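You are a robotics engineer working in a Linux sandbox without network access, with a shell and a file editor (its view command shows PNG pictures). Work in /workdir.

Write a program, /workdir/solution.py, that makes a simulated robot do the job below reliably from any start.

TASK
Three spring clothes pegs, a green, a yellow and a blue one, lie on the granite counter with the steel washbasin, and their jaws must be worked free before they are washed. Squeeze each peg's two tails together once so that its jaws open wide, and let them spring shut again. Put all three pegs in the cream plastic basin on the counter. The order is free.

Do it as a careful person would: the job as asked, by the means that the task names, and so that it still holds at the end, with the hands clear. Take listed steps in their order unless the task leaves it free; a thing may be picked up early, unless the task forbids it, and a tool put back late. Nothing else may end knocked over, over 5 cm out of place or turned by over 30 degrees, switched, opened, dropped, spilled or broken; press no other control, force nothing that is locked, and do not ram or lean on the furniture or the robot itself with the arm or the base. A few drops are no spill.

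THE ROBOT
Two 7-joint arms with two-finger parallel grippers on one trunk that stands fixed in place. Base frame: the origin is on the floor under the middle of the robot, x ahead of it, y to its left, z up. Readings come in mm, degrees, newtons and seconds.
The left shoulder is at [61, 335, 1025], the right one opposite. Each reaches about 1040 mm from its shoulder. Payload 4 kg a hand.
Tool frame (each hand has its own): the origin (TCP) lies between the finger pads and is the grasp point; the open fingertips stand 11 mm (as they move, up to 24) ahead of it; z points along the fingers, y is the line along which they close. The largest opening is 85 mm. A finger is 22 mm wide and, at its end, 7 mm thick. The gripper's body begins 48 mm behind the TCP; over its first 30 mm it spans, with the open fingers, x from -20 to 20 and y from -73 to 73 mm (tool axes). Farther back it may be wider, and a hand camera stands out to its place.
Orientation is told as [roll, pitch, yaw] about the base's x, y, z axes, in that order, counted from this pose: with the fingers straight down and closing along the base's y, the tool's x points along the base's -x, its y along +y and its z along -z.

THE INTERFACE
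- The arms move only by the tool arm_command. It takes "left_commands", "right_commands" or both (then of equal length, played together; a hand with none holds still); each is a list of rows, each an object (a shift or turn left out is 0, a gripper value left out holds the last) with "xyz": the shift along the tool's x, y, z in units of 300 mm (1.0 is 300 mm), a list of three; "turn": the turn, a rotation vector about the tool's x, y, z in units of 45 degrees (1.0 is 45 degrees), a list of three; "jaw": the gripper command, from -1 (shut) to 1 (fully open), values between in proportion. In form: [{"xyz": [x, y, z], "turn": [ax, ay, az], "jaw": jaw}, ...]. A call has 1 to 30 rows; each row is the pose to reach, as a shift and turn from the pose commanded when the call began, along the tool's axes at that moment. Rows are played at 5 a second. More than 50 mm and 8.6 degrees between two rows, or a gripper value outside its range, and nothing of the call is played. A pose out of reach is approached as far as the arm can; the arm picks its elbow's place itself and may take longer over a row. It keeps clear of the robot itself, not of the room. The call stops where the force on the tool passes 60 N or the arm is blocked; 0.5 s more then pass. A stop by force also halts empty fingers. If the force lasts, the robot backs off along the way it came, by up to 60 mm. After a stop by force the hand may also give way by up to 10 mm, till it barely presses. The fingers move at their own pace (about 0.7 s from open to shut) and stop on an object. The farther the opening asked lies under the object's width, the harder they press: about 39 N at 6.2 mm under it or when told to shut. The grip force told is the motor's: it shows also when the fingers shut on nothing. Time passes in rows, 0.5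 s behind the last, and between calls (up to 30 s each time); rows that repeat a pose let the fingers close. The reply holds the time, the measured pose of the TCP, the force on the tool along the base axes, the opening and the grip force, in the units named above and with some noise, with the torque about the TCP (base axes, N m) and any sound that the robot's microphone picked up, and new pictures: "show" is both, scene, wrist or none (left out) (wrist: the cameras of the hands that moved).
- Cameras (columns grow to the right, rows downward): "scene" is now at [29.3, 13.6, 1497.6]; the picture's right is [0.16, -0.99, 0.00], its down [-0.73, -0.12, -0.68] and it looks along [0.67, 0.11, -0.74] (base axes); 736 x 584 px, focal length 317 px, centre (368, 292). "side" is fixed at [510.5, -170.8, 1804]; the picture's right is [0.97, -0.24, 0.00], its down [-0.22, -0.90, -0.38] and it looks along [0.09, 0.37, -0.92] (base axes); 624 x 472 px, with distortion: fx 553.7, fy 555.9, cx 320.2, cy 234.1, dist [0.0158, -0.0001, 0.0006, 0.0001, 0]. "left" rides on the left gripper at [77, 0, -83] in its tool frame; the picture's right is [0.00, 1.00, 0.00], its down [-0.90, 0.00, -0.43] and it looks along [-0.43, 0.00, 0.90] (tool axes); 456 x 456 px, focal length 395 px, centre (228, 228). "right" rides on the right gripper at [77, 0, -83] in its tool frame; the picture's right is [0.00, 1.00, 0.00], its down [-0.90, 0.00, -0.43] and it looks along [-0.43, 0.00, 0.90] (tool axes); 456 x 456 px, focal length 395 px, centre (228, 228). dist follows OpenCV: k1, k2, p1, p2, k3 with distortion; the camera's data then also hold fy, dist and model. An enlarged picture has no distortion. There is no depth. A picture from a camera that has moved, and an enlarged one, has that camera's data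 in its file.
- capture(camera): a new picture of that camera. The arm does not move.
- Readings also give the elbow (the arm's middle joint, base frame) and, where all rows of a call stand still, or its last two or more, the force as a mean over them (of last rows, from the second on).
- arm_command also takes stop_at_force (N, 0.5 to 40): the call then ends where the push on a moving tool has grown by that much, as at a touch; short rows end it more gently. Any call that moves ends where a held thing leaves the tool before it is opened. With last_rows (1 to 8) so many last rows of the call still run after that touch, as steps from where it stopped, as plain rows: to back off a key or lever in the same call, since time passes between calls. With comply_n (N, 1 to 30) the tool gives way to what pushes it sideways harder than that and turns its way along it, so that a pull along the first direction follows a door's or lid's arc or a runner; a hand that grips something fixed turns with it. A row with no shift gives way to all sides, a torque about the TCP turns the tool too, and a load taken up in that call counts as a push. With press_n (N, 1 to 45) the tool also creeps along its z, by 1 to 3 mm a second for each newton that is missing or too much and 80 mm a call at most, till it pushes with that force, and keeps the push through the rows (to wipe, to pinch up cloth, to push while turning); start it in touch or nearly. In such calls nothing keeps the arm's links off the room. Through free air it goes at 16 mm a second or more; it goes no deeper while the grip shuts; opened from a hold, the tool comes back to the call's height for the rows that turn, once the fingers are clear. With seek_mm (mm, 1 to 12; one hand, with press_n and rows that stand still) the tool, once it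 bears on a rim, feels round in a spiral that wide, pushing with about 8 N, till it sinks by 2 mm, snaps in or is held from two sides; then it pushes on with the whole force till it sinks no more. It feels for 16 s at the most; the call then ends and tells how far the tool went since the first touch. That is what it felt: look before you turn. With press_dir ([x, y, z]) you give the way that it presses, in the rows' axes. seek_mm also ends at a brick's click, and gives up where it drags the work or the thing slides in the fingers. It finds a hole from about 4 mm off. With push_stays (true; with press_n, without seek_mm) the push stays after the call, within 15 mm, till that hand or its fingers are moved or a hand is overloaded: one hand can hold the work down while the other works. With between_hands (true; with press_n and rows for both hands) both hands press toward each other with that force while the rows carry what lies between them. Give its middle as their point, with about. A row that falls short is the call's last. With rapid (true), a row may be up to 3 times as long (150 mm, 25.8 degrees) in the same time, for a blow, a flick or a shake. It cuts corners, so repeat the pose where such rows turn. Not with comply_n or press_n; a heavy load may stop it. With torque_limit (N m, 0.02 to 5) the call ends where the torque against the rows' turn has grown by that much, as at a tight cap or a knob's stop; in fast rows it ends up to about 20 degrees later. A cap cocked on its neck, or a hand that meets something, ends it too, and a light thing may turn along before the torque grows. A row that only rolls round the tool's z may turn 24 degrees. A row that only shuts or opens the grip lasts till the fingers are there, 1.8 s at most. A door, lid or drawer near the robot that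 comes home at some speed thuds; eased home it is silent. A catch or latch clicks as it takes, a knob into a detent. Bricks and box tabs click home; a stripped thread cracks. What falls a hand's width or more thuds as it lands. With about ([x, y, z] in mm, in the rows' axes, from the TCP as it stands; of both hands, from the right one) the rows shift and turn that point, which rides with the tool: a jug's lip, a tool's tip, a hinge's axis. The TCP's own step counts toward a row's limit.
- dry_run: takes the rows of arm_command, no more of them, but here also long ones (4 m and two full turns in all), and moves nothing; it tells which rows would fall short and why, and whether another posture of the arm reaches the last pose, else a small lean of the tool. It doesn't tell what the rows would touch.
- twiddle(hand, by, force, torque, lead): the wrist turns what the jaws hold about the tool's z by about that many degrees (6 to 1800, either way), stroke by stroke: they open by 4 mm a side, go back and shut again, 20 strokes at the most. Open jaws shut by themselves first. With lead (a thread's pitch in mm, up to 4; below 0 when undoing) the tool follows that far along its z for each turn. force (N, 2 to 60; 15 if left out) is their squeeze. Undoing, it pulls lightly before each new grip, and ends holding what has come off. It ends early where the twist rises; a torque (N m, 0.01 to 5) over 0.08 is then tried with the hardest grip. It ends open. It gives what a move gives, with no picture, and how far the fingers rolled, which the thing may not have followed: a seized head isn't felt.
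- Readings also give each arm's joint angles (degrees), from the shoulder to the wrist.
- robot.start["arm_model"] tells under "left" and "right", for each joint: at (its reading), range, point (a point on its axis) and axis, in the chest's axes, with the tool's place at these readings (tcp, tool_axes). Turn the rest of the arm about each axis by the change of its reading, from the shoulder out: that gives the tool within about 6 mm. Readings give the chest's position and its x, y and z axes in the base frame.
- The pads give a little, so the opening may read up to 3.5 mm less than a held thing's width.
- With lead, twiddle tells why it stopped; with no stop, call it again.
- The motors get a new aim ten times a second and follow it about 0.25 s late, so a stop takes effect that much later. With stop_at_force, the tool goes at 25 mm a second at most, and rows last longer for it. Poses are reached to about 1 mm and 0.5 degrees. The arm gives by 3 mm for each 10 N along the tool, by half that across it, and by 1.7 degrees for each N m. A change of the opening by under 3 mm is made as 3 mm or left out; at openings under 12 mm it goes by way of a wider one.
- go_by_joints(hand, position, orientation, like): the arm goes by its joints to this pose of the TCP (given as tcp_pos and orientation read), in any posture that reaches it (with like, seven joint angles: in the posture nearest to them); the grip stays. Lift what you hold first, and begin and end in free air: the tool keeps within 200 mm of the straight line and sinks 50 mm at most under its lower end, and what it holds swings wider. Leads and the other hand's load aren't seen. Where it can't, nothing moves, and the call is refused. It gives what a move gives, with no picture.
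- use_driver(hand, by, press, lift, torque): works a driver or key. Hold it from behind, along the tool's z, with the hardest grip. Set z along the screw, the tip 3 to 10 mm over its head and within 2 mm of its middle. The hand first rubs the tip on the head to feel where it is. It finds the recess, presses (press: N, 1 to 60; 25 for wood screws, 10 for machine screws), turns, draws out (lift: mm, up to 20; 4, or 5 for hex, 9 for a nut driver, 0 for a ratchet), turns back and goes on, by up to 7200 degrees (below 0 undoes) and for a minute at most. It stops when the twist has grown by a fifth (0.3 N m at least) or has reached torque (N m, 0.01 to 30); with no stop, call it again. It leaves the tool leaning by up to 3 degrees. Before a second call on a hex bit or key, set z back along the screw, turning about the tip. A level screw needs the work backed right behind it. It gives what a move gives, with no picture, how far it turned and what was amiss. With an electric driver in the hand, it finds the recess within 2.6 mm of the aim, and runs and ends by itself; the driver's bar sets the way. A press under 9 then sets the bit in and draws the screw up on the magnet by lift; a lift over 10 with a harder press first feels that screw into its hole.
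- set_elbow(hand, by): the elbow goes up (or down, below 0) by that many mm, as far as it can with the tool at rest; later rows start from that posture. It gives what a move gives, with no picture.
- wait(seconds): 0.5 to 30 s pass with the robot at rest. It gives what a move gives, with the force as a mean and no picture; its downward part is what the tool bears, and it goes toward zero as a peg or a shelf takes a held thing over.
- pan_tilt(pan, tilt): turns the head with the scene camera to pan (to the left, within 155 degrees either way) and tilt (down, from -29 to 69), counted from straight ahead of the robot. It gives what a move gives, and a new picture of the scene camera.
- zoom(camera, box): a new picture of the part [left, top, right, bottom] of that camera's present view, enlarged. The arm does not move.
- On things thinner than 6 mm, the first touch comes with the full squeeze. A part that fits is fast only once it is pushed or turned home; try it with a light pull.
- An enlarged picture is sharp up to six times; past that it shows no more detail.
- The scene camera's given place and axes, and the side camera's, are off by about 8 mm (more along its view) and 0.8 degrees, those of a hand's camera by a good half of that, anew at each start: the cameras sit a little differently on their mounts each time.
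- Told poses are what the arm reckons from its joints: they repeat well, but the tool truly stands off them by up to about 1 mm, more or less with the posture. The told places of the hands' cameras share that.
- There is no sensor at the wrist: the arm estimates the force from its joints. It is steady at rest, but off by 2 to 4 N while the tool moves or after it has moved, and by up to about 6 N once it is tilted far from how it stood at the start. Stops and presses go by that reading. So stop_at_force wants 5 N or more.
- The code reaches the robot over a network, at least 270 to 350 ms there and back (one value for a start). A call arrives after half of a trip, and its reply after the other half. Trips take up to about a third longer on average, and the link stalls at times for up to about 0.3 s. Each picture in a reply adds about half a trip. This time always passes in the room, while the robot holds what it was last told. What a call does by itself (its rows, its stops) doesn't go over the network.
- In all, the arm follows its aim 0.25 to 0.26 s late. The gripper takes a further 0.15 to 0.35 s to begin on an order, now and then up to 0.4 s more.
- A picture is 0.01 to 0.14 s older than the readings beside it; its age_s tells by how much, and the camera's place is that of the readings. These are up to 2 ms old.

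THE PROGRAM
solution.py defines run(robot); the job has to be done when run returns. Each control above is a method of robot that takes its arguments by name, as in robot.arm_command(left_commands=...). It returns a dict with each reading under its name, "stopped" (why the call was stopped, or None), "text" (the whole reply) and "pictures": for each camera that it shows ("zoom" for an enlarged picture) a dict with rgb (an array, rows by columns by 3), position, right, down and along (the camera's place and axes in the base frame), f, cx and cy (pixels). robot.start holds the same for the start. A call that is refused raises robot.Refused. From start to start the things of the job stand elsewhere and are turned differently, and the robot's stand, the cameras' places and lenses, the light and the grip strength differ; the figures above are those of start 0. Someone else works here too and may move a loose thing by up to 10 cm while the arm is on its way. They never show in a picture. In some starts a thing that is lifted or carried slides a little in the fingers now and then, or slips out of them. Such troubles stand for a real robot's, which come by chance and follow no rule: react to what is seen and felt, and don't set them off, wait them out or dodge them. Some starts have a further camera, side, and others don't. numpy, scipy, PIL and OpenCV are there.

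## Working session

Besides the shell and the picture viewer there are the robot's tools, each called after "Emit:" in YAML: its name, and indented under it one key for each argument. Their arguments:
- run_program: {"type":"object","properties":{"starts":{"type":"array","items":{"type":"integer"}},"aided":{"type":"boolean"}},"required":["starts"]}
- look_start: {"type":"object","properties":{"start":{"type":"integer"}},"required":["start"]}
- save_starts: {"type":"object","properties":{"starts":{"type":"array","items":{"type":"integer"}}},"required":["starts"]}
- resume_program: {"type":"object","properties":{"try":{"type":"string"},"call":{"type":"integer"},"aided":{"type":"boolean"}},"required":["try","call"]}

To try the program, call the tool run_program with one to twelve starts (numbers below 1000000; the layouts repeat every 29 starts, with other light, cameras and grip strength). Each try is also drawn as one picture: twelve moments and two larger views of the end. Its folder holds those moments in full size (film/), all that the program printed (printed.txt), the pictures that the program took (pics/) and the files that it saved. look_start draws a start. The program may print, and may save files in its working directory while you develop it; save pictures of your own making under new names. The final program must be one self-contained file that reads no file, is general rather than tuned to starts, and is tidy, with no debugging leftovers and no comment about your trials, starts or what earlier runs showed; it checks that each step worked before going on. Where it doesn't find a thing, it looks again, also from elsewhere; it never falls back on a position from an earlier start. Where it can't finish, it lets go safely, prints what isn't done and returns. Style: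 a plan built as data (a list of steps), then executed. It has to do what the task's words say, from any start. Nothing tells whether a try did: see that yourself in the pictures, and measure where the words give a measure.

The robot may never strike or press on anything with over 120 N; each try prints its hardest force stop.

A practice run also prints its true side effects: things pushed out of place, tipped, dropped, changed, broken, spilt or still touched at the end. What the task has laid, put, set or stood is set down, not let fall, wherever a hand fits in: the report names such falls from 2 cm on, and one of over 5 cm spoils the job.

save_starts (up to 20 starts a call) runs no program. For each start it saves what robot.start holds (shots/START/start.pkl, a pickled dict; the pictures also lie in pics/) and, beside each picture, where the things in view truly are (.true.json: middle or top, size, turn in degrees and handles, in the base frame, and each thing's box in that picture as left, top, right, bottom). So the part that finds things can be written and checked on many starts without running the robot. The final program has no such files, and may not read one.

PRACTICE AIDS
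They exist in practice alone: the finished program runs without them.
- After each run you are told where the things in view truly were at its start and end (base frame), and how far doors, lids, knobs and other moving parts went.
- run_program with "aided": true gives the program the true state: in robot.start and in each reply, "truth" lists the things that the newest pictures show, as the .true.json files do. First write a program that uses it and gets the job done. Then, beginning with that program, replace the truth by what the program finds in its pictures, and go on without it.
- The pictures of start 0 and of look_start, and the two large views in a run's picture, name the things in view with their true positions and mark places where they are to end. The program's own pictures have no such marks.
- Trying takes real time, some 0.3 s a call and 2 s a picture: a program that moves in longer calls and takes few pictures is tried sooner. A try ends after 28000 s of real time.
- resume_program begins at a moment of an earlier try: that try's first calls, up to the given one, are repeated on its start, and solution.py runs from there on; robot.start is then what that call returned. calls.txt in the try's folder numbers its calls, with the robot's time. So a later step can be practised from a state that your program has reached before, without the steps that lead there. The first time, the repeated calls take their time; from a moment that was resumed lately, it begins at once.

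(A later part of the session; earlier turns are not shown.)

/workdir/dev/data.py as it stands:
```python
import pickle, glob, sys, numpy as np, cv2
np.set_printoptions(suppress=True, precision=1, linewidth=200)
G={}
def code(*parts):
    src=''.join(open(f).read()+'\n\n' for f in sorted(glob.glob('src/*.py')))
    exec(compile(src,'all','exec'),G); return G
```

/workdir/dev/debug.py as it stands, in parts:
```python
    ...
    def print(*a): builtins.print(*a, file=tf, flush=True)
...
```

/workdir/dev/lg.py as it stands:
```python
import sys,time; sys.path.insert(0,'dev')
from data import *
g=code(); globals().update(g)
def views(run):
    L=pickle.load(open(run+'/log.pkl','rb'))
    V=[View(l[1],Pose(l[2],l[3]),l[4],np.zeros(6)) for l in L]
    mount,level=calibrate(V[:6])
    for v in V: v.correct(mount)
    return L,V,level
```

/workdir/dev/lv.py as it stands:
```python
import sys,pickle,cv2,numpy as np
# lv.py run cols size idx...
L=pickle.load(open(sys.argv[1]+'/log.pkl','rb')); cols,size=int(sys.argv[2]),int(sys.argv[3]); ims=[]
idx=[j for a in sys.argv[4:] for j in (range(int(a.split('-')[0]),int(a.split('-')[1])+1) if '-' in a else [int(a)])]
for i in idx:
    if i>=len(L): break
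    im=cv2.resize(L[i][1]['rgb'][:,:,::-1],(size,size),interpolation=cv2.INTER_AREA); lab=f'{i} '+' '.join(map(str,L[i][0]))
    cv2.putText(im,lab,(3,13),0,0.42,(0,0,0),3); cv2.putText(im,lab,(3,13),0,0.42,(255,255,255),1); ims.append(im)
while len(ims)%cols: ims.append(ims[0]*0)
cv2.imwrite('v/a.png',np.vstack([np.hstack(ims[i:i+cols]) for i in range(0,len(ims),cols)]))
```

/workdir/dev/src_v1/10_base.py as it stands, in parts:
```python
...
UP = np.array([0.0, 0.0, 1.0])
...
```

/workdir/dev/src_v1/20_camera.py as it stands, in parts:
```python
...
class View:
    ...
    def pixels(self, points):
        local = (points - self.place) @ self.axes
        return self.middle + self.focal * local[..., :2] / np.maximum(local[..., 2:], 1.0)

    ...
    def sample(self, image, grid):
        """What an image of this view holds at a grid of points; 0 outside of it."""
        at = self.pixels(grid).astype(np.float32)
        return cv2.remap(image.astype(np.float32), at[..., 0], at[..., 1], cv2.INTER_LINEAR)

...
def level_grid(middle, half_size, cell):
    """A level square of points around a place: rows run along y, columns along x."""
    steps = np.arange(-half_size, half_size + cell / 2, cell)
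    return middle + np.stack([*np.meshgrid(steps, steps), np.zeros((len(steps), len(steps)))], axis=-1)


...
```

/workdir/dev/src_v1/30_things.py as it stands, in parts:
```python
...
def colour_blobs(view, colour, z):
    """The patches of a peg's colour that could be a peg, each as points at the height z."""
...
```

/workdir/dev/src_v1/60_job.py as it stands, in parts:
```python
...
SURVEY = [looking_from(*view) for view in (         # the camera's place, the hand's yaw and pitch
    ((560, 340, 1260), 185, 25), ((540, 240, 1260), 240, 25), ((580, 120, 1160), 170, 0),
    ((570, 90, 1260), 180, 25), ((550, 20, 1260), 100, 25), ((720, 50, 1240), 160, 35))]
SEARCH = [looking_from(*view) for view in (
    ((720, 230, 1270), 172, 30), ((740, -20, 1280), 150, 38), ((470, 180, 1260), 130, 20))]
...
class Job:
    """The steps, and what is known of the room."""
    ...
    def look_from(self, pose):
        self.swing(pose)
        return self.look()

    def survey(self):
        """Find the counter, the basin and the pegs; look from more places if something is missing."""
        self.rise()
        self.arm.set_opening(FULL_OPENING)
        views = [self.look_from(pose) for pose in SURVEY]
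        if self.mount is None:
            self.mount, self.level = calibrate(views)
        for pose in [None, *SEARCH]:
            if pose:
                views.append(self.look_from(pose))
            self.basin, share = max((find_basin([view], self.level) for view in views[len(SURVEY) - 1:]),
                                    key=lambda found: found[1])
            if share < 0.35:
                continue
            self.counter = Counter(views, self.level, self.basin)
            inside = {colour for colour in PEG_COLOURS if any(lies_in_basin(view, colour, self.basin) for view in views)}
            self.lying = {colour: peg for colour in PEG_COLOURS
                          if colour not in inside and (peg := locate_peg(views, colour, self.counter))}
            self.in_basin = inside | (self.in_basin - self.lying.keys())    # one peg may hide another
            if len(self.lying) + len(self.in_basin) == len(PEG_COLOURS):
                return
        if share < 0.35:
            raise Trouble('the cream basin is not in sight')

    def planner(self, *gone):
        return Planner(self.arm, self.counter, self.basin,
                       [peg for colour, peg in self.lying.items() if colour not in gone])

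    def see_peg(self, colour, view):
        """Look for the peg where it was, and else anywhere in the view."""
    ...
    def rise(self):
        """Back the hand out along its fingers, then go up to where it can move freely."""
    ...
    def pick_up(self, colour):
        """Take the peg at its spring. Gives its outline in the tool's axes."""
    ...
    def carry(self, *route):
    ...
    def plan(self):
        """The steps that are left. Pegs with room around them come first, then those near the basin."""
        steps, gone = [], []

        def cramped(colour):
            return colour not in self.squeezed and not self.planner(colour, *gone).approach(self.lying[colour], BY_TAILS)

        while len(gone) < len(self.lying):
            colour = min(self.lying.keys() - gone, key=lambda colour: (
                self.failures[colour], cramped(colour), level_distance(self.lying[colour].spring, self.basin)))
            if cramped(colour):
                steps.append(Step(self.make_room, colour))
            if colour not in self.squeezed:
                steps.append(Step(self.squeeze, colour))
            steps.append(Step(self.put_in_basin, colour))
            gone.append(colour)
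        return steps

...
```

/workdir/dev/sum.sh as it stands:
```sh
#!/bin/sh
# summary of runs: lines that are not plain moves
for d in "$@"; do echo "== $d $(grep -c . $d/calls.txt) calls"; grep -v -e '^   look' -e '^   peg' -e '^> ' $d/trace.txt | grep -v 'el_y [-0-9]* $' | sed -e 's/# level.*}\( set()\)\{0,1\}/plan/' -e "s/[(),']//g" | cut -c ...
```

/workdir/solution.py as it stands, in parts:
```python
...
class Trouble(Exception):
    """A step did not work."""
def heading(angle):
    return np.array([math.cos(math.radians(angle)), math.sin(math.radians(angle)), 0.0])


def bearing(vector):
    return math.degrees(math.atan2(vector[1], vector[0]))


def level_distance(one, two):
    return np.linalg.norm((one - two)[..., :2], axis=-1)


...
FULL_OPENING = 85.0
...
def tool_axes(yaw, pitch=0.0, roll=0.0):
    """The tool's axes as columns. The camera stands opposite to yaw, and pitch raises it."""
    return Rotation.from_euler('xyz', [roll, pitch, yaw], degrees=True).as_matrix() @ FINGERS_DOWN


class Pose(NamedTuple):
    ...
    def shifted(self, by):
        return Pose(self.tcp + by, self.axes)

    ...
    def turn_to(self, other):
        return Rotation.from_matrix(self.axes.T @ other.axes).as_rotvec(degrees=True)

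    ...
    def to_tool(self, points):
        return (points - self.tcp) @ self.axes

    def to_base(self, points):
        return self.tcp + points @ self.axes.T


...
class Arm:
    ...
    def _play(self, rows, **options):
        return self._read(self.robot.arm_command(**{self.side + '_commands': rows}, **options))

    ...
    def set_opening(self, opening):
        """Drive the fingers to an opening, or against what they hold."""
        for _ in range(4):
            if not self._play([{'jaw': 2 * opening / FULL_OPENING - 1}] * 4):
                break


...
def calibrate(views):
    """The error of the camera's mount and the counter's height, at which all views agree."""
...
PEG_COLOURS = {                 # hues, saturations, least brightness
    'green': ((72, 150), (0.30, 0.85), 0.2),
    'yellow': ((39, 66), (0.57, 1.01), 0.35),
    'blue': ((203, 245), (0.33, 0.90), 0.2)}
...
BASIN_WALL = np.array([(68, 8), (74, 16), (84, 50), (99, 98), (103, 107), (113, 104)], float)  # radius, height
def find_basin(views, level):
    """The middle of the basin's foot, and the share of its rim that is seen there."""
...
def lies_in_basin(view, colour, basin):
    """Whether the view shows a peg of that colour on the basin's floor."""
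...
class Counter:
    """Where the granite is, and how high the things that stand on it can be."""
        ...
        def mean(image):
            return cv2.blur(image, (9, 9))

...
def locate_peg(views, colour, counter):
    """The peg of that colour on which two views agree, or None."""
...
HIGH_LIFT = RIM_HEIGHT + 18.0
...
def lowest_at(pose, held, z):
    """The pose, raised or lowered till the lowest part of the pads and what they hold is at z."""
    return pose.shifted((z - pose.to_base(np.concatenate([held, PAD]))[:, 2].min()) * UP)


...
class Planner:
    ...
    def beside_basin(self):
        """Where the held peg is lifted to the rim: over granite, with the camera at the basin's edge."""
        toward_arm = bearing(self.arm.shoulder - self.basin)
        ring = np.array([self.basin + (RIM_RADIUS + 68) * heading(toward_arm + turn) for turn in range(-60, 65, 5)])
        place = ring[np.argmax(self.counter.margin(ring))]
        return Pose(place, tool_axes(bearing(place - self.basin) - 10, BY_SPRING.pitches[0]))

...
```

```bash
cd /workdir && dev/sum.sh runs/011_start7 runs/011_start2; grep -n -B14 -A8 'left the tool' runs/011_start7/trace.txt | sed -n 1,200p | cut -c1-150 | tail -60
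```

```text
== runs/011_start7 159 calls
plan [squeeze yellow put_in_basin yellow squeeze blue put_in_basin blue squeeze green put_in_basin green]
   . 86.0 [ 634.     6.1 1014. ] y172 p27 r0 w0.0 F [ 0.2 -1.3  1.2] el_y 148 stopped in row 6 left hand: the held thing left the tool; the commanded pose is now the measured one
put_in_basin: the peg has slipped out
plan [squeeze blue put_in_basin blue squeeze green put_in_basin green put_in_basin yellow]
squeeze: there is no room for the hand at the blue peg
plan [squeeze green put_in_basin green put_in_basin yellow squeeze blue put_in_basin blue]
All three pegs are squeezed and lie in the basin.
== runs/011_start2 130 calls
plan [squeeze blue put_in_basin blue squeeze green put_in_basin green make_room yellow squeeze yellow put_in_basin yellow]
   .282.9 [833.2  60.1 903.8] y161 p27 r0 w14.8 F [2.1 1.9 3.2] el_y 169 stopped in row 17 left hand: the force on the tool changed by as much as was asked; the commanded pose now lies on the rows line as far a
All three pegs are squeezed and lie in the basin.
27-   . 63.5 [608.8  65.9 957.5] (y117 p0 r0) w26.9 F [ 0.   0.1 -0.8] el_y 210 
28-   look 8
29-   peg [626.4  30.1 860.5] -62.9 m0.90
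30-> put_in_basin yellow
31-   . 65.8 [608.8  65.9 957.2] (y117 p0 r0) w22.8 F [ 0.1  0.1 -0.8] el_y 210 
32-   . 68.0 [612.   59.5 951.2] (y117 p27 r0) w22.8 F [ 1.1 -1.   0.5] el_y 301 
33-   look 9
34-   peg [626.4  29.7 860.5] -62.8 m0.88
35-   . 74.7 [625.5  30.6 888.9] (y117 p27 r0) w22.8 F [-0.8 -2.  -2. ] el_y 283 
36-   look 10
37-   . 77.3 [625.5  30.6 889.1] (y117 p27 r0) w14.3 F [-0.9 -1.9 -1.8] el_y 283 
38-   . 79.2 [617.5  47.4 924.5] (y117 p27 r0) w14.3 F [ 1.8 -2.1 -0.9] el_y 295 
39-   . 81.4 [619.   16.3 924.1] (y144 p27 r0) w14.3 F [ 0.7 -1.2 -0.9] el_y 214 
40-   . 83.7 [633.7   5.6 923.3] (y171 p27 r0) w14.3 F [-1.7  0.7 -0.7] el_y 125 
41:   . 86.0 [ 634.     6.1 1014. ] (y172 p27 r0) w0.0 F [ 0.2 -1.3  1.2] el_y 148 stopped in row 6 (left hand): the held thing left the tool; the com
42-   . 87.6 [ 634.     6.1 1013.9] (y172 p27 r0) w0.0 F [ 0.2 -1.3  1.2] el_y 148 
43-put_in_basin: the peg has slipped out
44-> let_go
45-   . 89.9 [ 634.     6.2 1013.9] (y172 p27 r0) w22.8 F [ 0.2 -1.2  1.2] el_y 148 
46-   . 91.9 [ 633.7    6.1 1095.8] (y172 p27 r0) w22.8 F [ 0.8 -1.4 -1.9] el_y 162 
47-> survey
48-   . 94.3 [ 633.6    6.1 1095.8] (y172 p27 r0) w84.7 F [ 0.8 -1.4 -2. ] el_y 162 
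49-   . 97.5 [ 525.1  337.5 1152.7] (y-175 p25 r0) w84.7 F [ 0.3  0.3 -0.5] el_y 334 
```

```bash
cd /workdir && python - <<'EOF'
import re
p='src/60_job.py'; s=open(p).read()
old=s[s.index('    def survey(self):'):s.index('    def planner(self')]
new='''    def survey(self):
        """Find the counter, the basin and the pegs; look from more places if something is missing."""
        self.rise()
        self.arm.set_opening(FULL_OPENING)
        views = [self.look_from(pose) for pose in SURVEY]
        if self.mount is None:
            self.mount, self.level = calibrate(views)
        self.lying, self.counter = {}, None
        for pose in SEARCH:
            if self.take_stock(views):
                return
            views.append(self.look_from(pose))
        if not self.take_stock(views) and self.counter is None:
            raise Trouble('the cream basin is not in sight')

    def take_stock(self, views):
        """Note what the views show. Gives whether the basin and every peg are accounted for."""
        basin, share = max((find_basin([view], self.level) for view in views[len(SURVEY) - 1:]),
                           key=lambda found: found[1])
        if share < 0.35:
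            return False
        self.basin, self.counter = basin, Counter(views, self.level, basin)
        self.lying = {colour: peg for colour in PEG_COLOURS if (peg := locate_peg(views, colour, self.counter))
                      and level_distance(peg.spring, basin) > BASIN_WALL[0, 0]}
        inside = {colour for colour in PEG_COLOURS if any(lies_in_basin(view, colour, basin) for view in views)}
        self.in_basin = (self.in_basin | inside) - self.lying.keys()    # one peg may hide another
        return len(self.lying) + len(self.in_basin) == len(PEG_COLOURS)

'''
s=s.replace(old,new)
s=s.replace("self.failures[colour], cramped(colour)","self.failures[colour] // 2, cramped(colour)")
open(p,'w').write(s)
EOF
cat > dev/drop.py <<'EOF'


# ======== induced drops (development only)
MODES = @MODES@
_carry = Job.carry
_count = {'n': 0}
def _drop(self, pose, opening=30):
    shift, turn = self.arm.pose.to_tool(pose.tcp), self.arm.pose.turn_to(pose)
    n = max(2, math.ceil(np.linalg.norm(shift) / 30), math.ceil(np.linalg.norm(turn) / 7.5))
    rows = [{'xyz': list(shift * k / n / 300), 'turn': list(turn * k / n / 45)} for k in range(1, n + 1)]
    rows[-1]['jaw'] = 2 * opening / 85 - 1
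    self.arm._play(rows + [rows[-1]] * 3)
    self.arm.set_opening(0)
    raise Trouble('INDUCED drop at %s' % self.arm.pose.tcp)
_put = Job.put_in_basin
def _put_in_basin(self, colour):
    if _count['n'] >= len(MODES) or _count.get(colour):
        return _put(self, colour)
    mode = MODES[_count['n']]
    held = self.pick_up(colour)
    _count['n'] += 1; _count[colour] = 1
    planner = self.planner(colour)
    beside = planner.beside_basin()
    high = lowest_at(beside, held, self.level + HIGH_LIFT)
    self.carry(*planner.carry(self.arm.pose, held, beside), high)
    inward = heading(bearing(self.basin - high.tcp))
    r = level_distance(high.to_base(held).mean(axis=0), self.basin)
    if mode == 'sink':
        _drop(self, high.shifted((self.basin + [-130, 150, 0] - high.tcp) * (1, 1, 0)))
    elif mode[0] == 'lay':
        low = Pose(high.tcp, tool_axes(bearing(-inward) + mode[2], 45))
        self.carry(lowest_at(low, held, self.level + 8))
        r = level_distance(self.arm.pose.to_base(held).mean(axis=0), self.basin)
        self.carry(self.arm.pose.shifted(inward * (r - mode[1])))
        self.arm.set_opening(25)
        raise Trouble('INDUCED lay')
    else:
        _drop(self, high.shifted(inward * (r - mode[1])))
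_put_in_basin.__name__ = 'put_in_basin'
Job.put_in_basin = _put_in_basin
ROUNDS = 12
EOF
cat > dev/build_drop.sh <<'EOF'
#!/bin/sh
cd /workdir
(cat src/*.py; sed "s/@MODES@/$1/" dev/drop.py; cat dev/debug.py) > solution.py
python -c "import ast;ast.parse(open('solution.py').read())" && wc -l solution.py
EOF
chmod +x dev/build_drop.sh; dev/build_drop.sh "[('r',175),('r',135),('r',118)]"
```

```text
1097 solution.py
```

Emit:
run_program:
  starts: [10,11,12]

```text
start 10: the program ran to its end; ended at 845 s after 334 calls; force stops 0; side effects: bench peg3 on the floor; drawer peg5 on the floor; picture: runs/012_start10/film.png
truly, at the start (base frame, mm): clothes peg jaw middle [521.0, 182.0, 866.0], turned to -0.0 degrees (shut 0.0, open 17.0); clothes peg middle [531.0, 181.0, 866.0], turned -104.0 degrees; small basin middle [815.0, 62.0, 913.0], turned -90.0 degrees; clothes peg jaw middle [608.0, 21.0, 866.0], turned to -0.0 degrees (shut 0.0, open 17.0); clothes peg middle [603.0, 29.0, 866.0], turned 24.0 degrees; clothes peg jaw middle [512.0, 85.0, 866.0], turned to -0.0 degrees (shut 0.0, open 17.0); clothes peg middle [521.0, 88.0, 866.0], turned -83.0 degrees; soap sliver middle [575.0, 137.0, 863.0], turned -60.0 degrees; body lotion pump middle [547.0, 506.0, 1030.0], slid to -0.0 (shut 0.0, open 13.0)
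truly, at the end (base frame, mm): clothes peg jaw middle [845.0, 75.0, 870.0], turned to -0.0 degrees (shut 0.0, open 17.0); clothes peg middle [843.0, 65.0, 870.0], turned 163.0 degrees; small basin middle [815.0, 62.0, 913.0], turned -90.0 degrees; clothes peg jaw middle [444.0, -162.0, 6.0], turned to -0.0 degrees (shut 0.0, open 17.0); clothes peg middle [451.0, -156.0, 6.0], turned -61.0 degrees; clothes peg jaw middle [653.0, 477.0, 6.0], turned to -0.0 degrees (shut 0.0, open 17.0); clothes peg middle [644.0, 478.0, 6.0], turned -89.0 degrees; soap sliver middle [575.0, 137.0, 863.0], turned -60.0 degrees; body lotion pump middle [547.0, 506.0, 1030.0], slid to -0.0 (shut 0.0, open 13.0); hand wash pump middle [624.0, 509.0, 1000.0], slid to -0.0 (shut 0.0, open 13.0); nail brush middle [597.0, 434.0, 888.0], turned -28.0 degrees; body lotion bottle middle [550.0, 510.0, 933.0], turned -40.0 degrees; hand wash bottle middle [625.0, 512.0, 918.0], turned -10.0 degrees
truly, parts that move: clothes peg jaw turns from 0 (shut) to 17 (open) degrees: -0 at the start, -0 to -0 on the way, -0 at the end; clothes peg jaw turns from 0 (shut) to 17 (open) degrees: -0 at the start, -0 to -0 on the way, -0 at the end; clothes peg jaw turns from 0 (shut) to 17 (open) degrees: -0 at the start, -0 to -0 on the way, -0 at the end; body lotion pump slides from 0 (shut) to 13 (open) mm: -0 at the start, -0 to -0 on the way, -0 at the end; hand wash pump slides from 0 (shut) to 13 (open) mm: -0 at the start, -0 to -0 on the way, -0 at the end; washbasin tap turns from 0 (shut) to 120 (open) degrees: 0 at the start, 0 to 0 on the way, 0 at the end; clothes peg jaw turns from 0 (shut) to 17 (open) degrees: 17 at the start, 17 to 17 on the way, 17 at the end; clothes peg jaw turns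 from 0 (shut) to 17 (open) degrees: -0 at the start, -0 to -0 on the way, -0 at the end
put_in_basin: INDUCED drop at [ 642.5   61.3 1011.3]
put_in_basin: INDUCED drop at [ 683.3   49.6 1011. ]
put_in_basin: INDUCED drop at [ 698.5   62.1 1011.2]
Not done: the yellow peg is not in the basin; the blue peg is not in the basin

start 11: the program ran to its end; ended at 933 s after 360 calls; force stops 0; side effects: drawer peg5 was dropped, not set down; bench peg3 was dropped, not set down; clothes peg was let fall 10 cm into its place; clothes peg was let fall 12 cm into its place; picture: runs/012_start11/film.png
truly, at the start (base frame, mm): clothes peg jaw middle [484.0, 208.0, 866.0], turned to -0.0 degrees (shut 0.0, open 17.0); clothes peg middle [494.0, 209.0, 866.0], turned -89.0 degrees; small basin middle [815.0, 12.0, 913.0], turned -90.0 degrees; clothes peg jaw middle [585.0, -4.0, 866.0], turned to -0.0 degrees (shut 0.0, open 17.0); clothes peg middle [580.0, 4.0, 866.0], turned 29.0 degrees; clothes peg jaw middle [515.0, 9.0, 866.0], turned to -0.0 degrees (shut 0.0, open 17.0); clothes peg middle [525.0, 10.0, 866.0], turned -90.0 degrees; body lotion pump middle [547.0, 456.0, 1030.0], slid to -0.0 (shut 0.0, open 13.0); soap sliver middle [575.0, 87.0, 863.0], turned -60.0 degrees
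truly, at the end (base frame, mm): clothes peg jaw middle [841.0, 21.0, 870.0], turned to -0.0 degrees (shut 0.0, open 17.0); clothes peg middle [838.0, 12.0, 870.0], turned 157.0 degrees; small basin middle [815.0, 12.0, 913.0], turned -90.0 degrees; clothes peg jaw middle [607.0, 27.0, 872.0], turned to -0.0 degrees (shut 0.0, open 17.0); clothes peg middle [606.0, 27.0, 863.0], turned 36.0 degrees; clothes peg jaw middle [648.0, 34.0, 872.0], turned to -0.0 degrees (shut 0.0, open 17.0); clothes peg middle [650.0, 35.0, 863.0], turned -146.0 degrees; body lotion pump middle [547.0, 456.0, 1030.0], slid to -0.0 (shut 0.0, open 13.0); hand wash pump middle [625.0, 459.0, 1000.0], slid to -0.0 (shut 0.0, open 13.0); soap sliver middle [575.0, 87.0, 863.0], turned -60.0 degrees; body lotion bottle middle [550.0, 460.0, 933.0], turned -40.0 degrees; nail brush middle [597.0, 384.0, 888.0], turned -28.0 degrees; hand wash bottle middle [625.0, 462.0, 918.0], turned -10.0 degrees; round soap cake middle [735.0, 436.0, 905.0], turned -90.0 degrees
truly, parts that move: clothes peg jaw turns from 0 (shut) to 17 (open) degrees: -0 at the start, -0 to -0 on the way, -0 at the end; clothes peg jaw turns from 0 (shut) to 17 (open) degrees: -0 at the start, -0 to -0 on the way, -0 at the end; clothes peg jaw turns from 0 (shut) to 17 (open) degrees: -0 at the start, -0 to -0 on the way, -0 at the end; body lotion pump slides from 0 (shut) to 13 (open) mm: -0 at the start, -0 to -0 on the way, -0 at the end; hand wash pump slides from 0 (shut) to 13 (open) mm: -0 at the start, -0 to -0 on the way, -0 at the end; clothes peg jaw turns from 0 (shut) to 17 (open) degrees: 17 at the start, -0 to 17 on the way, -0 at the end; clothes peg jaw turns from 0 (shut) to 17 (open) degrees: -0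 at the start, -0 to -0 on the way, -0 at the end; clothes peg jaw turns from 0 (shut) to 17 (open) degrees: -0 at the start, -0 to -0 on the way, -0 at the end
put_in_basin: INDUCED drop at [ 641.8    6.3 1012.3]
put_in_basin: INDUCED drop at [ 682.     8.5 1012.8]
put_in_basin: the blue peg is not where it was
put_in_basin: INDUCED drop at [ 686.     8.2 1013.1]
put_in_basin: the blue peg is not where it was
put_in_basin: the blue peg is not where it was
put_in_basin: the blue peg is not where it was
put_in_basin: the blue peg is not where it was
put_in_basin: the blue peg is not where it was
put_in_basin: the blue peg is not where it was
Not done: the blue peg is not in the basin

start 12: the program ran to its end; ended at 1035 s after 388 calls; force stops 0; side effects: bench peg1 on the floor; drawer peg5 was dropped, not set down; bench peg3 was dropped, not set down; clothes peg was let fall 10 cm into its place; clothes peg was let fall 12 cm into its place; picture: runs/012_start12/film.png
truly, at the start (base frame, mm): clothes peg jaw middle [556.0, 261.0, 866.0], turned to -0.0 degrees (shut 0.0, open 17.0); clothes peg middle [555.0, 251.0, 866.0], turned 168.0 degrees; small basin middle [815.0, 12.0, 913.0], turned -90.0 degrees; clothes peg jaw middle [533.0, 170.0, 866.0], turned to -0.0 degrees (shut 0.0, open 17.0); clothes peg middle [540.0, 177.0, 866.0], turned -52.0 degrees; clothes peg jaw middle [529.0, -14.0, 866.0], turned to -0.0 degrees (shut 0.0, open 17.0); clothes peg middle [534.0, -21.0, 866.0], turned -150.0 degrees; body lotion pump middle [547.0, 456.0, 1030.0], slid to -0.0 (shut 0.0, open 13.0); hand wash pump middle [624.0, 459.0, 1000.0], slid to -0.0 (shut 0.0, open 13.0); body lotion bottle middle [550.0, 460.0,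 933.0], turned -40.0 degrees; soap sliver middle [575.0, 87.0, 863.0], turned -60.0 degrees; nail brush middle [597.0, 384.0, 888.0], turned -28.0 degrees; hand wash bottle middle [625.0, 462.0, 918.0], turned -10.0 degrees
truly, at the end (base frame, mm): clothes peg jaw middle [570.0, 75.0, 6.0], turned to -0.0 degrees (shut 0.0, open 17.0); clothes peg middle [579.0, 75.0, 6.0], turned -100.0 degrees; small basin middle [815.0, 12.0, 913.0], turned -90.0 degrees; clothes peg jaw middle [689.0, 0.0, 866.0], turned to -0.0 degrees (shut 0.0, open 17.0); clothes peg middle [691.0, -10.0, 866.0], turned -178.0 degrees; clothes peg jaw middle [651.0, 46.0, 872.0], turned to -0.0 degrees (shut 0.0, open 17.0); clothes peg middle [653.0, 45.0, 863.0], turned 170.0 degrees; body lotion pump middle [547.0, 456.0, 1030.0], slid to -0.0 (shut 0.0, open 13.0); hand wash pump middle [624.0, 459.0, 1000.0], slid to -0.0 (shut 0.0, open 13.0); soap sliver middle [575.0, 87.0, 863.0], turned -60.0 degrees; body lotion bottle middle [550.0, 460.0, 933.0], turned -40.0 degrees; nail brush middle [597.0, 384.0, 888.0], turned -28.0 degrees; hand wash bottle middle [625.0, 462.0, 918.0], turned -10.0 degrees; washbasin tap middle [807.0, 430.0, 1071.0], turned to 0.0 degrees (shut 0.0, open 120.0); round soap cake middle [735.0, 436.0, 905.0], turned -90.0 degrees
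truly, parts that move: clothes peg jaw turns from 0 (shut) to 17 (open) degrees: -0 at the start, -0 to -0 on the way, -0 at the end; clothes peg jaw turns from 0 (shut) to 17 (open) degrees: -0 at the start, -0 to -0 on the way, -0 at the end; clothes peg jaw turns from 0 (shut) to 17 (open) degrees: -0 at the start, -0 to -0 on the way, -0 at the end; body lotion pump slides from 0 (shut) to 13 (open) mm: -0 at the start, -0 to -0 on the way, -0 at the end; hand wash pump slides from 0 (shut) to 13 (open) mm: -0 at the start, -0 to -0 on the way, -0 at the end; washbasin tap turns from 0 (shut) to 120 (open) degrees: 0 at the start, 0 to 0 on the way, 0 at the end; clothes peg jaw turns from 0 (shut) to 17 (open) degrees: 17 at the start, 17 to 17 on the way, 17 at the end; clothes peg jaw turns from 0 (shut) to 17 (open) degrees: -0 at the start, -0 to -0 on the way, -0 at the end
put_in_basin: INDUCED drop at [ 631.1    6.5 1012.3]
put_in_basin: INDUCED drop at [ 684.8    8.8 1011.8]
put_in_basin: the yellow peg is not between the fingers
put_in_basin: INDUCED drop at [ 689.3    8.7 1011.6]
put_in_basin: the yellow peg is not between the fingers
put_in_basin: the yellow peg is not between the fingers
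put_in_basin: the yellow peg is not between the fingers
put_in_basin: the yellow peg is not between the fingers
put_in_basin: the yellow peg is not between the fingers
put_in_basin: the yellow peg is not between the fingers
put_in_basin: the yellow peg is not between the fingers
put_in_basin: the yellow peg is not between the fingers
Not done: the green peg is not in the basin; the yellow peg is not in the basin; the blue peg is not in the basin
```

```bash
cd /workdir && for r in runs/011_start7 runs/012_start1*; do echo == $r; grep -e '^# level' -e INDUCED $r/trace.txt | cut -c1-230 | sed -e 's/\[(.*//' | head -9; done; grep -n -e '^> ' -e look runs/012_start11/trace.txt | awk '{printf "%s %s %s | ", $2,$3,$4}' | cut -c1-1800
```

```text
== runs/011_start7
# level 860.5 [813.2  11.4 860.5] {'green': '[555.4 232.4 860.5] -16.0 m0.91', 'yellow': '[627.1  29.2 860.5] -62.8 m0.92', 'blue': '[578.3 -24.7 860.5] 178.1 m0.87'} set() 
# level 860.5 [813.1  11.2 860.5] {'green': '[555.3 232.5 860.5] -15.9 m0.91', 'yellow': '[615.3   3.4 860.5] -12.0 m0.92', 'blue': '[579.  -24.1 860.5] 176.8 m0.88'} set() 
# level 860.5 [813.2  11.5 860.5] {'green': '[555.1 232.9 860.5] -16.2 m0.91', 'yellow': '[614.9   3.9 860.5] -12.0 m0.92', 'blue': '[578.4 -23.9 860.5] 176.5 m0.87'} set() 
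== runs/012_start10
# level 859.2 [816.   62.4 859.2] {'green': '[525.  179.  859.2] -103.1 m0.92', 'yellow': '[609.7  27.5 859.2] 24.5 m0.89', 'blue': '[516.9  84.  859.2] -82.3 m0.89'} set() 
put_in_basin: INDUCED drop at [ 642.5   61.3 1011.3]
# level 859.2 [815.9  62.6 859.2] {'green': '[524.8 179.4 859.2] -103.1 m0.92', 'blue': '[516.6  84.2 859.2] -82.3 m0.88'} set() 
put_in_basin: INDUCED drop at [ 683.3   49.6 1011. ]
# level 859.2 [815.6  62.3 859.2] {'green': '[524.8 179.  859.2] -103.2 m0.92'} set() 
put_in_basin: INDUCED drop at [ 698.5   62.1 1011.2]
# level 859.2 [815.8  62.3 859.2] {'green': '[640.7 102.8 859.2] 177.1 m0.91'} set() 
# level 859.2 [815.5  62.4 859.2] {} {'green'} []
# level 859.2 [815.8  62.4 859.2] {} {'green'} []
== runs/012_start11
# level 860.3 [815.5  12.4 860.3] {'green': '[489.8 204.4 860.3] -89.0 m0.92', 'yellow': '[586.7   1.3 860.3] 29.4 m0.92', 'blue': '[521.3   6.4 860.3] -89.6 m0.84'} set() 
put_in_basin: INDUCED drop at [ 641.8    6.3 1012.3]
# level 860.3 [815.3  12.3 860.3] {'green': '[490.  204.6 860.3] -89.1 m0.92', 'blue': '[521.4   6.4 860.3] -89.7 m0.84'} set() 
put_in_basin: INDUCED drop at [ 682.     8.5 1012.8]
# level 860.3 [815.4  12.3 860.3] {'green': '[490.3 204.5 860.3] -89.0 m0.92', 'blue': '[654.9  39.9 860.3] -107.9 m0.68'} set() 
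# level 860.3 [815.5  12.2 860.3] {'green': '[490.  204.7 860.3] -89.0 m0.92', 'blue': '[654.7  39.6 860.3] -107.8 m0.68'} set() 
put_in_basin: INDUCED drop at [ 686.     8.2 1013.1]
# level 860.3 [815.5  12.3 860.3] {'green': '[599.  -47.2 860.3] 149.0 m0.92', 'blue': '[650.8  33.  860.3] -152.0 m0.62'} set() 
# level 860.3 [815.5  12.3 860.3] {} {'yellow', 'green'} []
== runs/012_start12
# level 859.8 [817.9  13.1 859.8] {'green': '[552.8 258.5 859.8] 168.6 m0.91', 'yellow': '[539.8 172.  859.8] -52.2 m0.83', 'blue': '[531.6 -17.4 859.8] -150.4 m0.83'} set() 
put_in_basin: INDUCED drop at [ 631.1    6.5 1012.3]
# level 859.8 [817.9  13.3 859.8] {'green': '[552.7 258.6 859.8] 168.7 m0.92', 'yellow': '[539.6 171.9 859.8] -52.3 m0.83'} set() 
put_in_basin: INDUCED drop at [ 684.8    8.8 1011.8]
# level 859.8 [817.3  13.2 859.8] {'green': '[552.5 258.5 859.8] 168.7 m0.91', 'yellow': '[688.6  -5.4 859.8] -177.7 m0.87'} set() 
# level 859.8 [819.5  13.8 859.8] {'green': '[552.4 258.3 859.8] 168.7 m0.92', 'yellow': '[688.1  -4.7 859.8] -177.7 m0.89'} set() 
put_in_basin: INDUCED drop at [ 689.3    8.7 1011.6]
# level 859.8 [817.   12.5 859.8] {'yellow': '[689.   -4.9 859.8] -177.7 m0.87'} set() 
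# level 859.8 [817.6  13.3 859.8] {'yellow': '[688.2  -4.6 859.8] -177.7 m0.89'} set() 
survey   | look 0  | look 1  | look 2  | look 3  | look 4  | look 5  | squeeze yellow  | look 6  | look 7  | look 8  | put_in_basin yellow  | look 9  | look 10  | let_go   | survey   | look 11  | look 12  | look 13  | look 14  | look 15  | look 16  | look 17  | look 18  | look 19  | squeeze blue  | look 20  | look 21  | look 22  | put_in_basin blue  | look 23  | look 24  | let_go   | survey   | look 25  | look 26  | look 27  | look 28  | look 29  | look 30  | look 31  | look 32  | look 33  | put_in_basin blue  | look 34  | let_go   | survey   | look 35  | look 36  | look 37  | look 38  | look 39  | look 40  | look 41  | look 42  | look 43  | squeeze green  | look 44  | look 45  | look 46  | put_in_basin green  | look 47  | look 48  | let_go   | survey   | look 49  | look 50  | look 51  | look 52  | look 53  | look 54  | look 55  | look 56  | look 57  | put_in_basin green  | look 58  | look 59  | look 60  | look 61  | put_in_basin blue  | look 62  | let_go   | survey   | look 63  | look 64  | look 65  | look 66  | look 67  | look 68  | look 69  | look 70  | look 71  | survey   | look 72  | look 73  | look 74  | look 75  | look 76  | look 77  | look 78  | look 79  | look 80  | survey   | look 81  | look 82  | look 83  | look 84  | look 85  | look 86  | look 87  | look 88  | put_in_basin blue  | look 89  | let_go   | survey   | look 90  | look 91  | look 92  | look 93  | look 94  | look 95  | look 96  | look 97  | put_in_basin blue  | look 98  | let_go   | survey   | look 99  | look 100  | look 101  | look 102  | look 103  | look 104  | look 105  | look 106  | put_in_basin blue  | look 107  | let_go   | survey   | look 108  | look 109  | look 110  | look 111  | look 112  | look 113  | look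 114  | look 115  | put_in_basin blue  | look 116  | let_go   | survey   | look 117  
```

```bash
cd /workdir && python dev/lv.py runs/012_start11 4 330 13 14 15 16 34 62 66 68 && cp v/a.png v/b.png && grep -n -B12 'not between' runs/012_start12/trace.txt | head -14 | cut -c1-120
```

```text
118-   look 32
119-   .267.9 [ 441.1  213.6 1156.3] (y130 p20 r0) w85.3 F [0.1 0.1 1. ] el_y 335 
120-   look 33
121-# level 859.8 [817.3  13.2 859.8] {'green': '[552.5 258.5 859.8] 168.7 m0.91', 'yellow': '[688.6  -5.4 859.8] -177.7
122-> put_in_basin yellow
123-   .277.3 [ 648.4   -6.8 1095.1] (y-178 p27 r0) w85.3 F [ 0.  -1.   0.9] el_y 183 
124-   .279.8 [ 648.4   -6.6 1095.1] (y-178 p27 r0) w22.7 F [ 0. -1.  1.] el_y 183 
125-   .282.3 [647.   -7.3 950. ] (y-177 p27 r0) w22.7 F [-0.5 -1.   0.9] el_y 163 
126-   look 34
127-   peg [687.7  -4.7 859.8] -178.0 m0.88
128-   .289.2 [678.5  -4.7 888.5] (y-178 p27 r0) w22.7 F [-0.6 -0.6  1.8] el_y 149 
129-   look 35
130:put_in_basin: the yellow peg is not between the fingers
--
```

View /workdir/v/b.png

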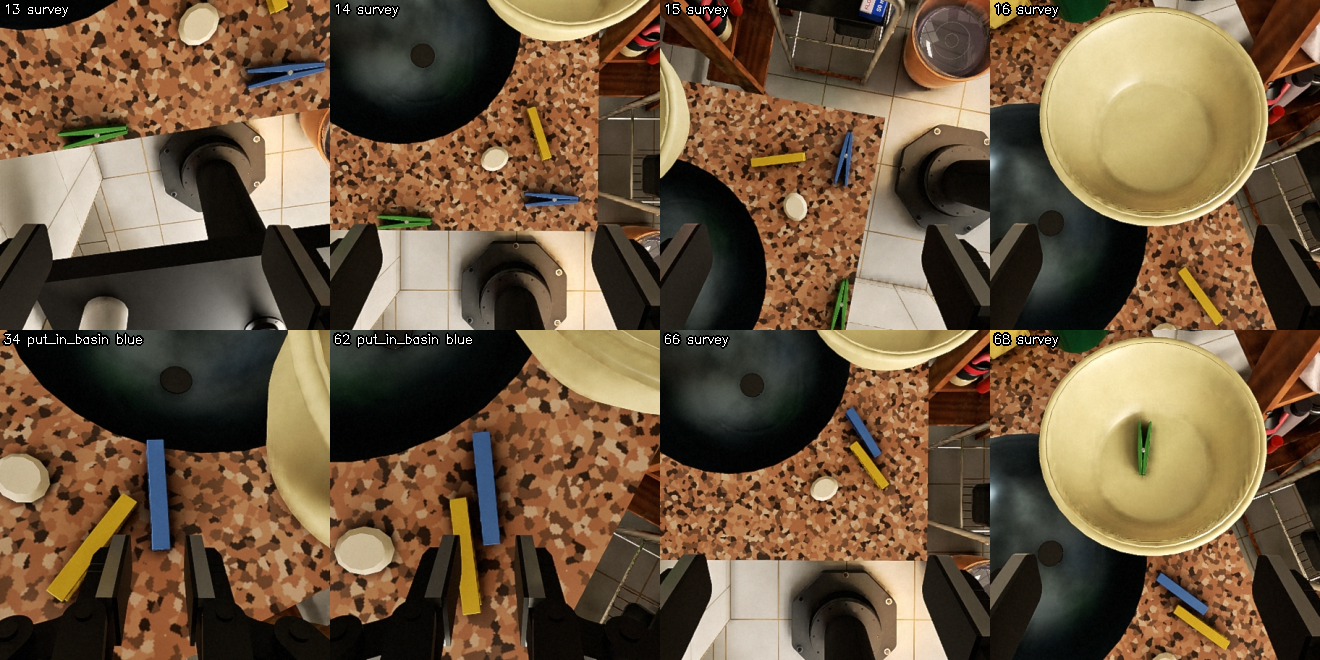

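```bash
cd /workdir && cat > dev/t9.py <<'EOF'
import sys; sys.path.insert(0,'dev')
from lg import *
import re
for run in sorted(glob.glob(sys.argv[1])):
    L,V,level=views(run)
    basin,_=find_basin(V[5:6],level); out=[]
    for i,v in enumerate(V[:int(sys.argv[2])]):
        if level_distance(v.place,basin)>130: continue
        z=level+15
        floor=v.sample(v.saturation*v.value,level_grid(basin+5*UP,40,2)); fv=v.sample(v.value,level_grid(basin+5*UP,40,2))
        for blob in colour_blobs(v,'yellow',z):
            if level_distance(blob.mean(0),basin)<74:
                px=np.round(v.pixels(blob)).astype(int); c=(v.saturation*v.value)[px[:,1],px[:,0]]
                s=v.saturation[px[:,1],px[:,0]]
                out.append('%d:c%.2f/%.2f s%.2f v%.2f/%.2f'%(i,np.median(c),np.median(floor),np.median(s),np.median(c/s),np.median(fv)))
    print(run[5:],' | '.join(out[:2]+out[2:][-2:]))
EOF
python dev/t9.py 'runs/01[012]*' 100; python dev/lv.py runs/012_start12 3 400 34 35 24 ; grep -n . runs/011_start7/calls.txt | sed -n 38,46p | cut -c1-150
```

```text
010_start13 12:c0.54/0.27 s0.77 v0.72/0.71 | 19:c0.59/0.28 s0.79 v0.79/0.68 | 26:c0.40/0.26 s0.85 v0.47/0.54 | 27:c0.36/0.26 s0.81 v0.45/0.55
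010_start18 27:c0.59/0.23 s0.76 v0.78/0.65 | 28:c0.51/0.23 s0.73 v0.74/0.61
010_start4 30:c0.58/0.30 s0.79 v0.76/0.70 | 37:c0.53/0.30 s0.79 v0.67/0.65 | 38:c0.50/0.31 s0.72 v0.68/0.70
011_start1 11:c0.37/0.17 s0.83 v0.48/0.67 | 12:c0.53/0.20 s0.73 v0.74/0.70 | 26:c0.45/0.22 s0.79 v0.58/0.60 | 32:c0.40/0.21 s0.78 v0.52/0.56
011_start2 28:c0.52/0.16 s0.78 v0.70/0.77 | 29:c0.59/0.17 s0.70 v0.89/0.76 | 35:c0.65/0.19 s0.71 v0.94/0.82
011_start3 11:c0.39/0.28 s0.90 v0.46/0.75 | 12:c0.53/0.28 s0.79 v0.69/0.67 | 26:c0.56/0.27 s0.80 v0.72/0.52 | 32:c0.49/0.27 s0.80 v0.62/0.54
011_start5 11:c0.47/0.29 s0.87 v0.57/0.76 | 12:c0.59/0.33 s0.79 v0.77/0.79 | 26:c0.45/0.28 s0.86 v0.53/0.54 | 32:c0.40/0.27 s0.85 v0.48/0.52
011_start6 11:c0.42/0.26 s0.89 v0.50/0.80 | 12:c0.60/0.28 s0.77 v0.78/0.74 | 26:c0.60/0.26 s0.78 v0.76/0.57 | 32:c0.51/0.24 s0.76 v0.70/0.55
011_start7 33:c0.43/0.29 s0.88 v0.54/0.63 | 34:c0.49/0.27 s0.80 v0.63/0.54 | 41:c0.38/0.27 s0.78 v0.49/0.54 | 47:c0.35/0.27 s0.73 v0.50/0.53
011_start8 11:c0.50/0.27 s0.86 v0.61/0.75 | 11:c0.52/0.27 s0.85 v0.65/0.75 | 26:c0.46/0.29 s0.83 v0.57/0.66 | 32:c0.42/0.29 s0.81 v0.54/0.68
011_start9 11:c0.51/0.25 s0.84 v0.64/0.88 | 11:c0.56/0.25 s0.82 v0.73/0.88 | 26:c0.59/0.24 s0.75 v0.81/0.62 | 32:c0.52/0.23 s0.74 v0.74/0.60
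012_start10 
012_start11 
012_start12 
38:38 94.3 s arm_command
39:39 97.5 s go_by_joints
40:40 97.8 s capture
41:41 103.1 s go_by_joints
42:42 103.4 s capture
43:43 108.3 s go_by_joints
44:44 108.7 s capture
45:45 111.1 s go_by_joints
46:46 111.3 s capture
```

View /workdir/v/a.png

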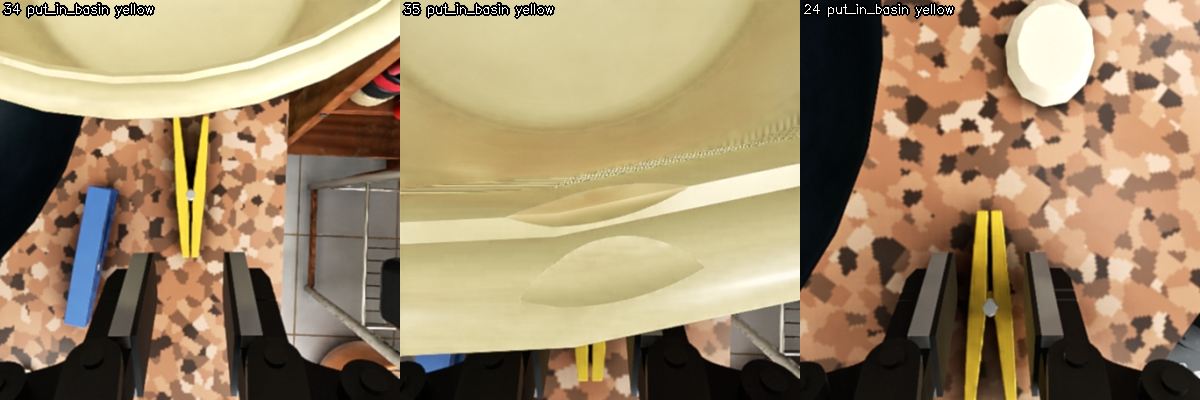

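```bash
cd /workdir && cat > dev/t10.py <<'EOF'
import sys; sys.path.insert(0,'dev')
from lg import *
L,V,level=views('runs/012_start11')
basin,_=find_basin(V[5:6],level)
for i,v in enumerate(V[:125]):
    if lies_in_basin(v,'yellow',basin):
        for blob in colour_blobs(v,'yellow',level+15):
            if level_distance(blob.mean(0),basin)<74:
                px=np.round(v.pixels(blob)).astype(int); c=(v.saturation*v.value)[px[:,1],px[:,0]]; s=v.saturation[px[:,1],px[:,0]]
                print(i,L[i][0],v.place,blob.mean(0),len(blob),px.mean(0),np.median(c),np.median(s),np.median(v.hue[px[:,1],px[:,0]]))
EOF
python dev/t10.py
```

```text
69 ('survey',) [ 721.9  226.9 1265.6] [857.8  30.4 875.3] 230 [399.1  99.1] 0.22302803 0.5830335 44.347187
78 ('survey',) [ 721.3  227.  1265.9] [854.7  31.8 875.3] 238 [399.1 103.2] 0.21985087 0.58707595 44.322235
87 ('survey',) [ 721.6  226.5 1266.1] [853.7  34.1 875.3] 249 [395.6 104.3] 0.21235088 0.5861831 43.89767
96 ('survey',) [ 722.2  226.7 1265.7] [855.4  31.4 875.3] 188 [399.8  99.3] 0.2200509 0.5847288 44.53669
105 ('survey',) [ 721.8  227.2 1265.8] [856.2  31.9 875.3] 241 [397.7 100.3] 0.22138324 0.58405966 44.183155
114 ('survey',) [ 721.5  226.6 1266. ] [854.   31.8 875.3] 176 [397.9 103.6] 0.21897548 0.5854987 44.28453
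123 ('survey',) [ 721.8  226.7 1265.8] [852.7  32.  875.3] 196 [399.9 103.7] 0.2166203 0.58963364 44.54461
```

```bash
cd /workdir && cp solution.py dev/sol_tmp.py && printf 'def run(robot):\n    robot.wait(seconds=1)\n' > solution.py
```

```text
(no output)
```

Emit:
resume_program:
  try: "runs/011_start7"
  call: 37

```text
start 7: the program ran to its end; ended at 94 s after 1 calls; force stops 0; side effects: none; picture: runs/013_start7/film.png
truly, at the start (base frame, mm): clothes peg jaw middle [552.0, 230.0, 866.0], turned to -0.0 degrees (shut 0.0, open 17.0); clothes peg middle [553.0, 240.0, 866.0], turned -17.0 degrees; small basin middle [815.0, 12.0, 913.0], turned -90.0 degrees; clothes peg jaw middle [623.0, 31.0, 866.0], turned to -0.0 degrees (shut 0.0, open 17.0); clothes peg middle [630.0, 36.0, 866.0], turned -63.0 degrees; clothes peg jaw middle [581.0, -20.0, 866.0], turned to -0.0 degrees (shut 0.0, open 17.0); clothes peg middle [582.0, -29.0, 866.0], turned 178.0 degrees; body lotion pump middle [547.0, 456.0, 1030.0], slid to -0.0 (shut 0.0, open 13.0); hand wash pump middle [625.0, 459.0, 1000.0], slid to -0.0 (shut 0.0, open 13.0); body lotion bottle middle [550.0, 460.0, 933.0], turned -40.0 degrees; soap sliver middle [575.0, 87.0, 863.0], turned -60.0 degrees; nail brush middle [597.0, 384.0, 888.0], turned -28.0 degrees; hand wash bottle middle [625.0, 462.0, 918.0], turned -10.0 degrees
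truly, at the end (base frame, mm): clothes peg jaw middle [552.0, 230.0, 866.0], turned to -0.0 degrees (shut 0.0, open 17.0); clothes peg middle [553.0, 240.0, 866.0], turned -17.0 degrees; small basin middle [815.0, 12.0, 913.0], turned -90.0 degrees; clothes peg jaw middle [614.0, 10.0, 866.0], turned to -0.0 degrees (shut 0.0, open 17.0); clothes peg middle [610.0, 1.0, 866.0], turned -12.0 degrees; clothes peg jaw middle [581.0, -19.0, 866.0], turned to -0.0 degrees (shut 0.0, open 17.0); clothes peg middle [582.0, -28.0, 866.0], turned 177.0 degrees; soap sliver middle [575.0, 87.0, 863.0], turned -60.0 degrees; disinfectant bottle middle [1044.0, 38.0, 979.0], turned -65.0 degrees; nail brush middle [597.0, 384.0, 888.0], turned -28.0 degrees
truly, parts that move: clothes peg jaw turns from 0 (shut) to 17 (open) degrees: -0 at the start, -0 to -0 on the way, -0 at the end; clothes peg jaw turns from 0 (shut) to 17 (open) degrees: -0 at the start, -0 to 17 on the way, 17 at the end; clothes peg jaw turns from 0 (shut) to 17 (open) degrees: -0 at the start, -0 to -0 on the way, -0 at the end; body lotion pump slides from 0 (shut) to 13 (open) mm: -0 at the start, -0 to -0 on the way, -0 at the end; hand wash pump slides from 0 (shut) to 13 (open) mm: -0 at the start, -0 to -0 on the way, -0 at the end; washbasin tap turns from 0 (shut) to 120 (open) degrees: 0 at the start, 0 to 0 on the way, 0 at the end; clothes peg jaw turns from 0 (shut) to 17 (open) degrees: -0 at the start, -0 to -0 on the way, -0 at the end; clothes peg jaw turns from 0 (shut) to 17 (open) degrees: -0 at the start, -0 to -0 on the way, -0 at the end
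```

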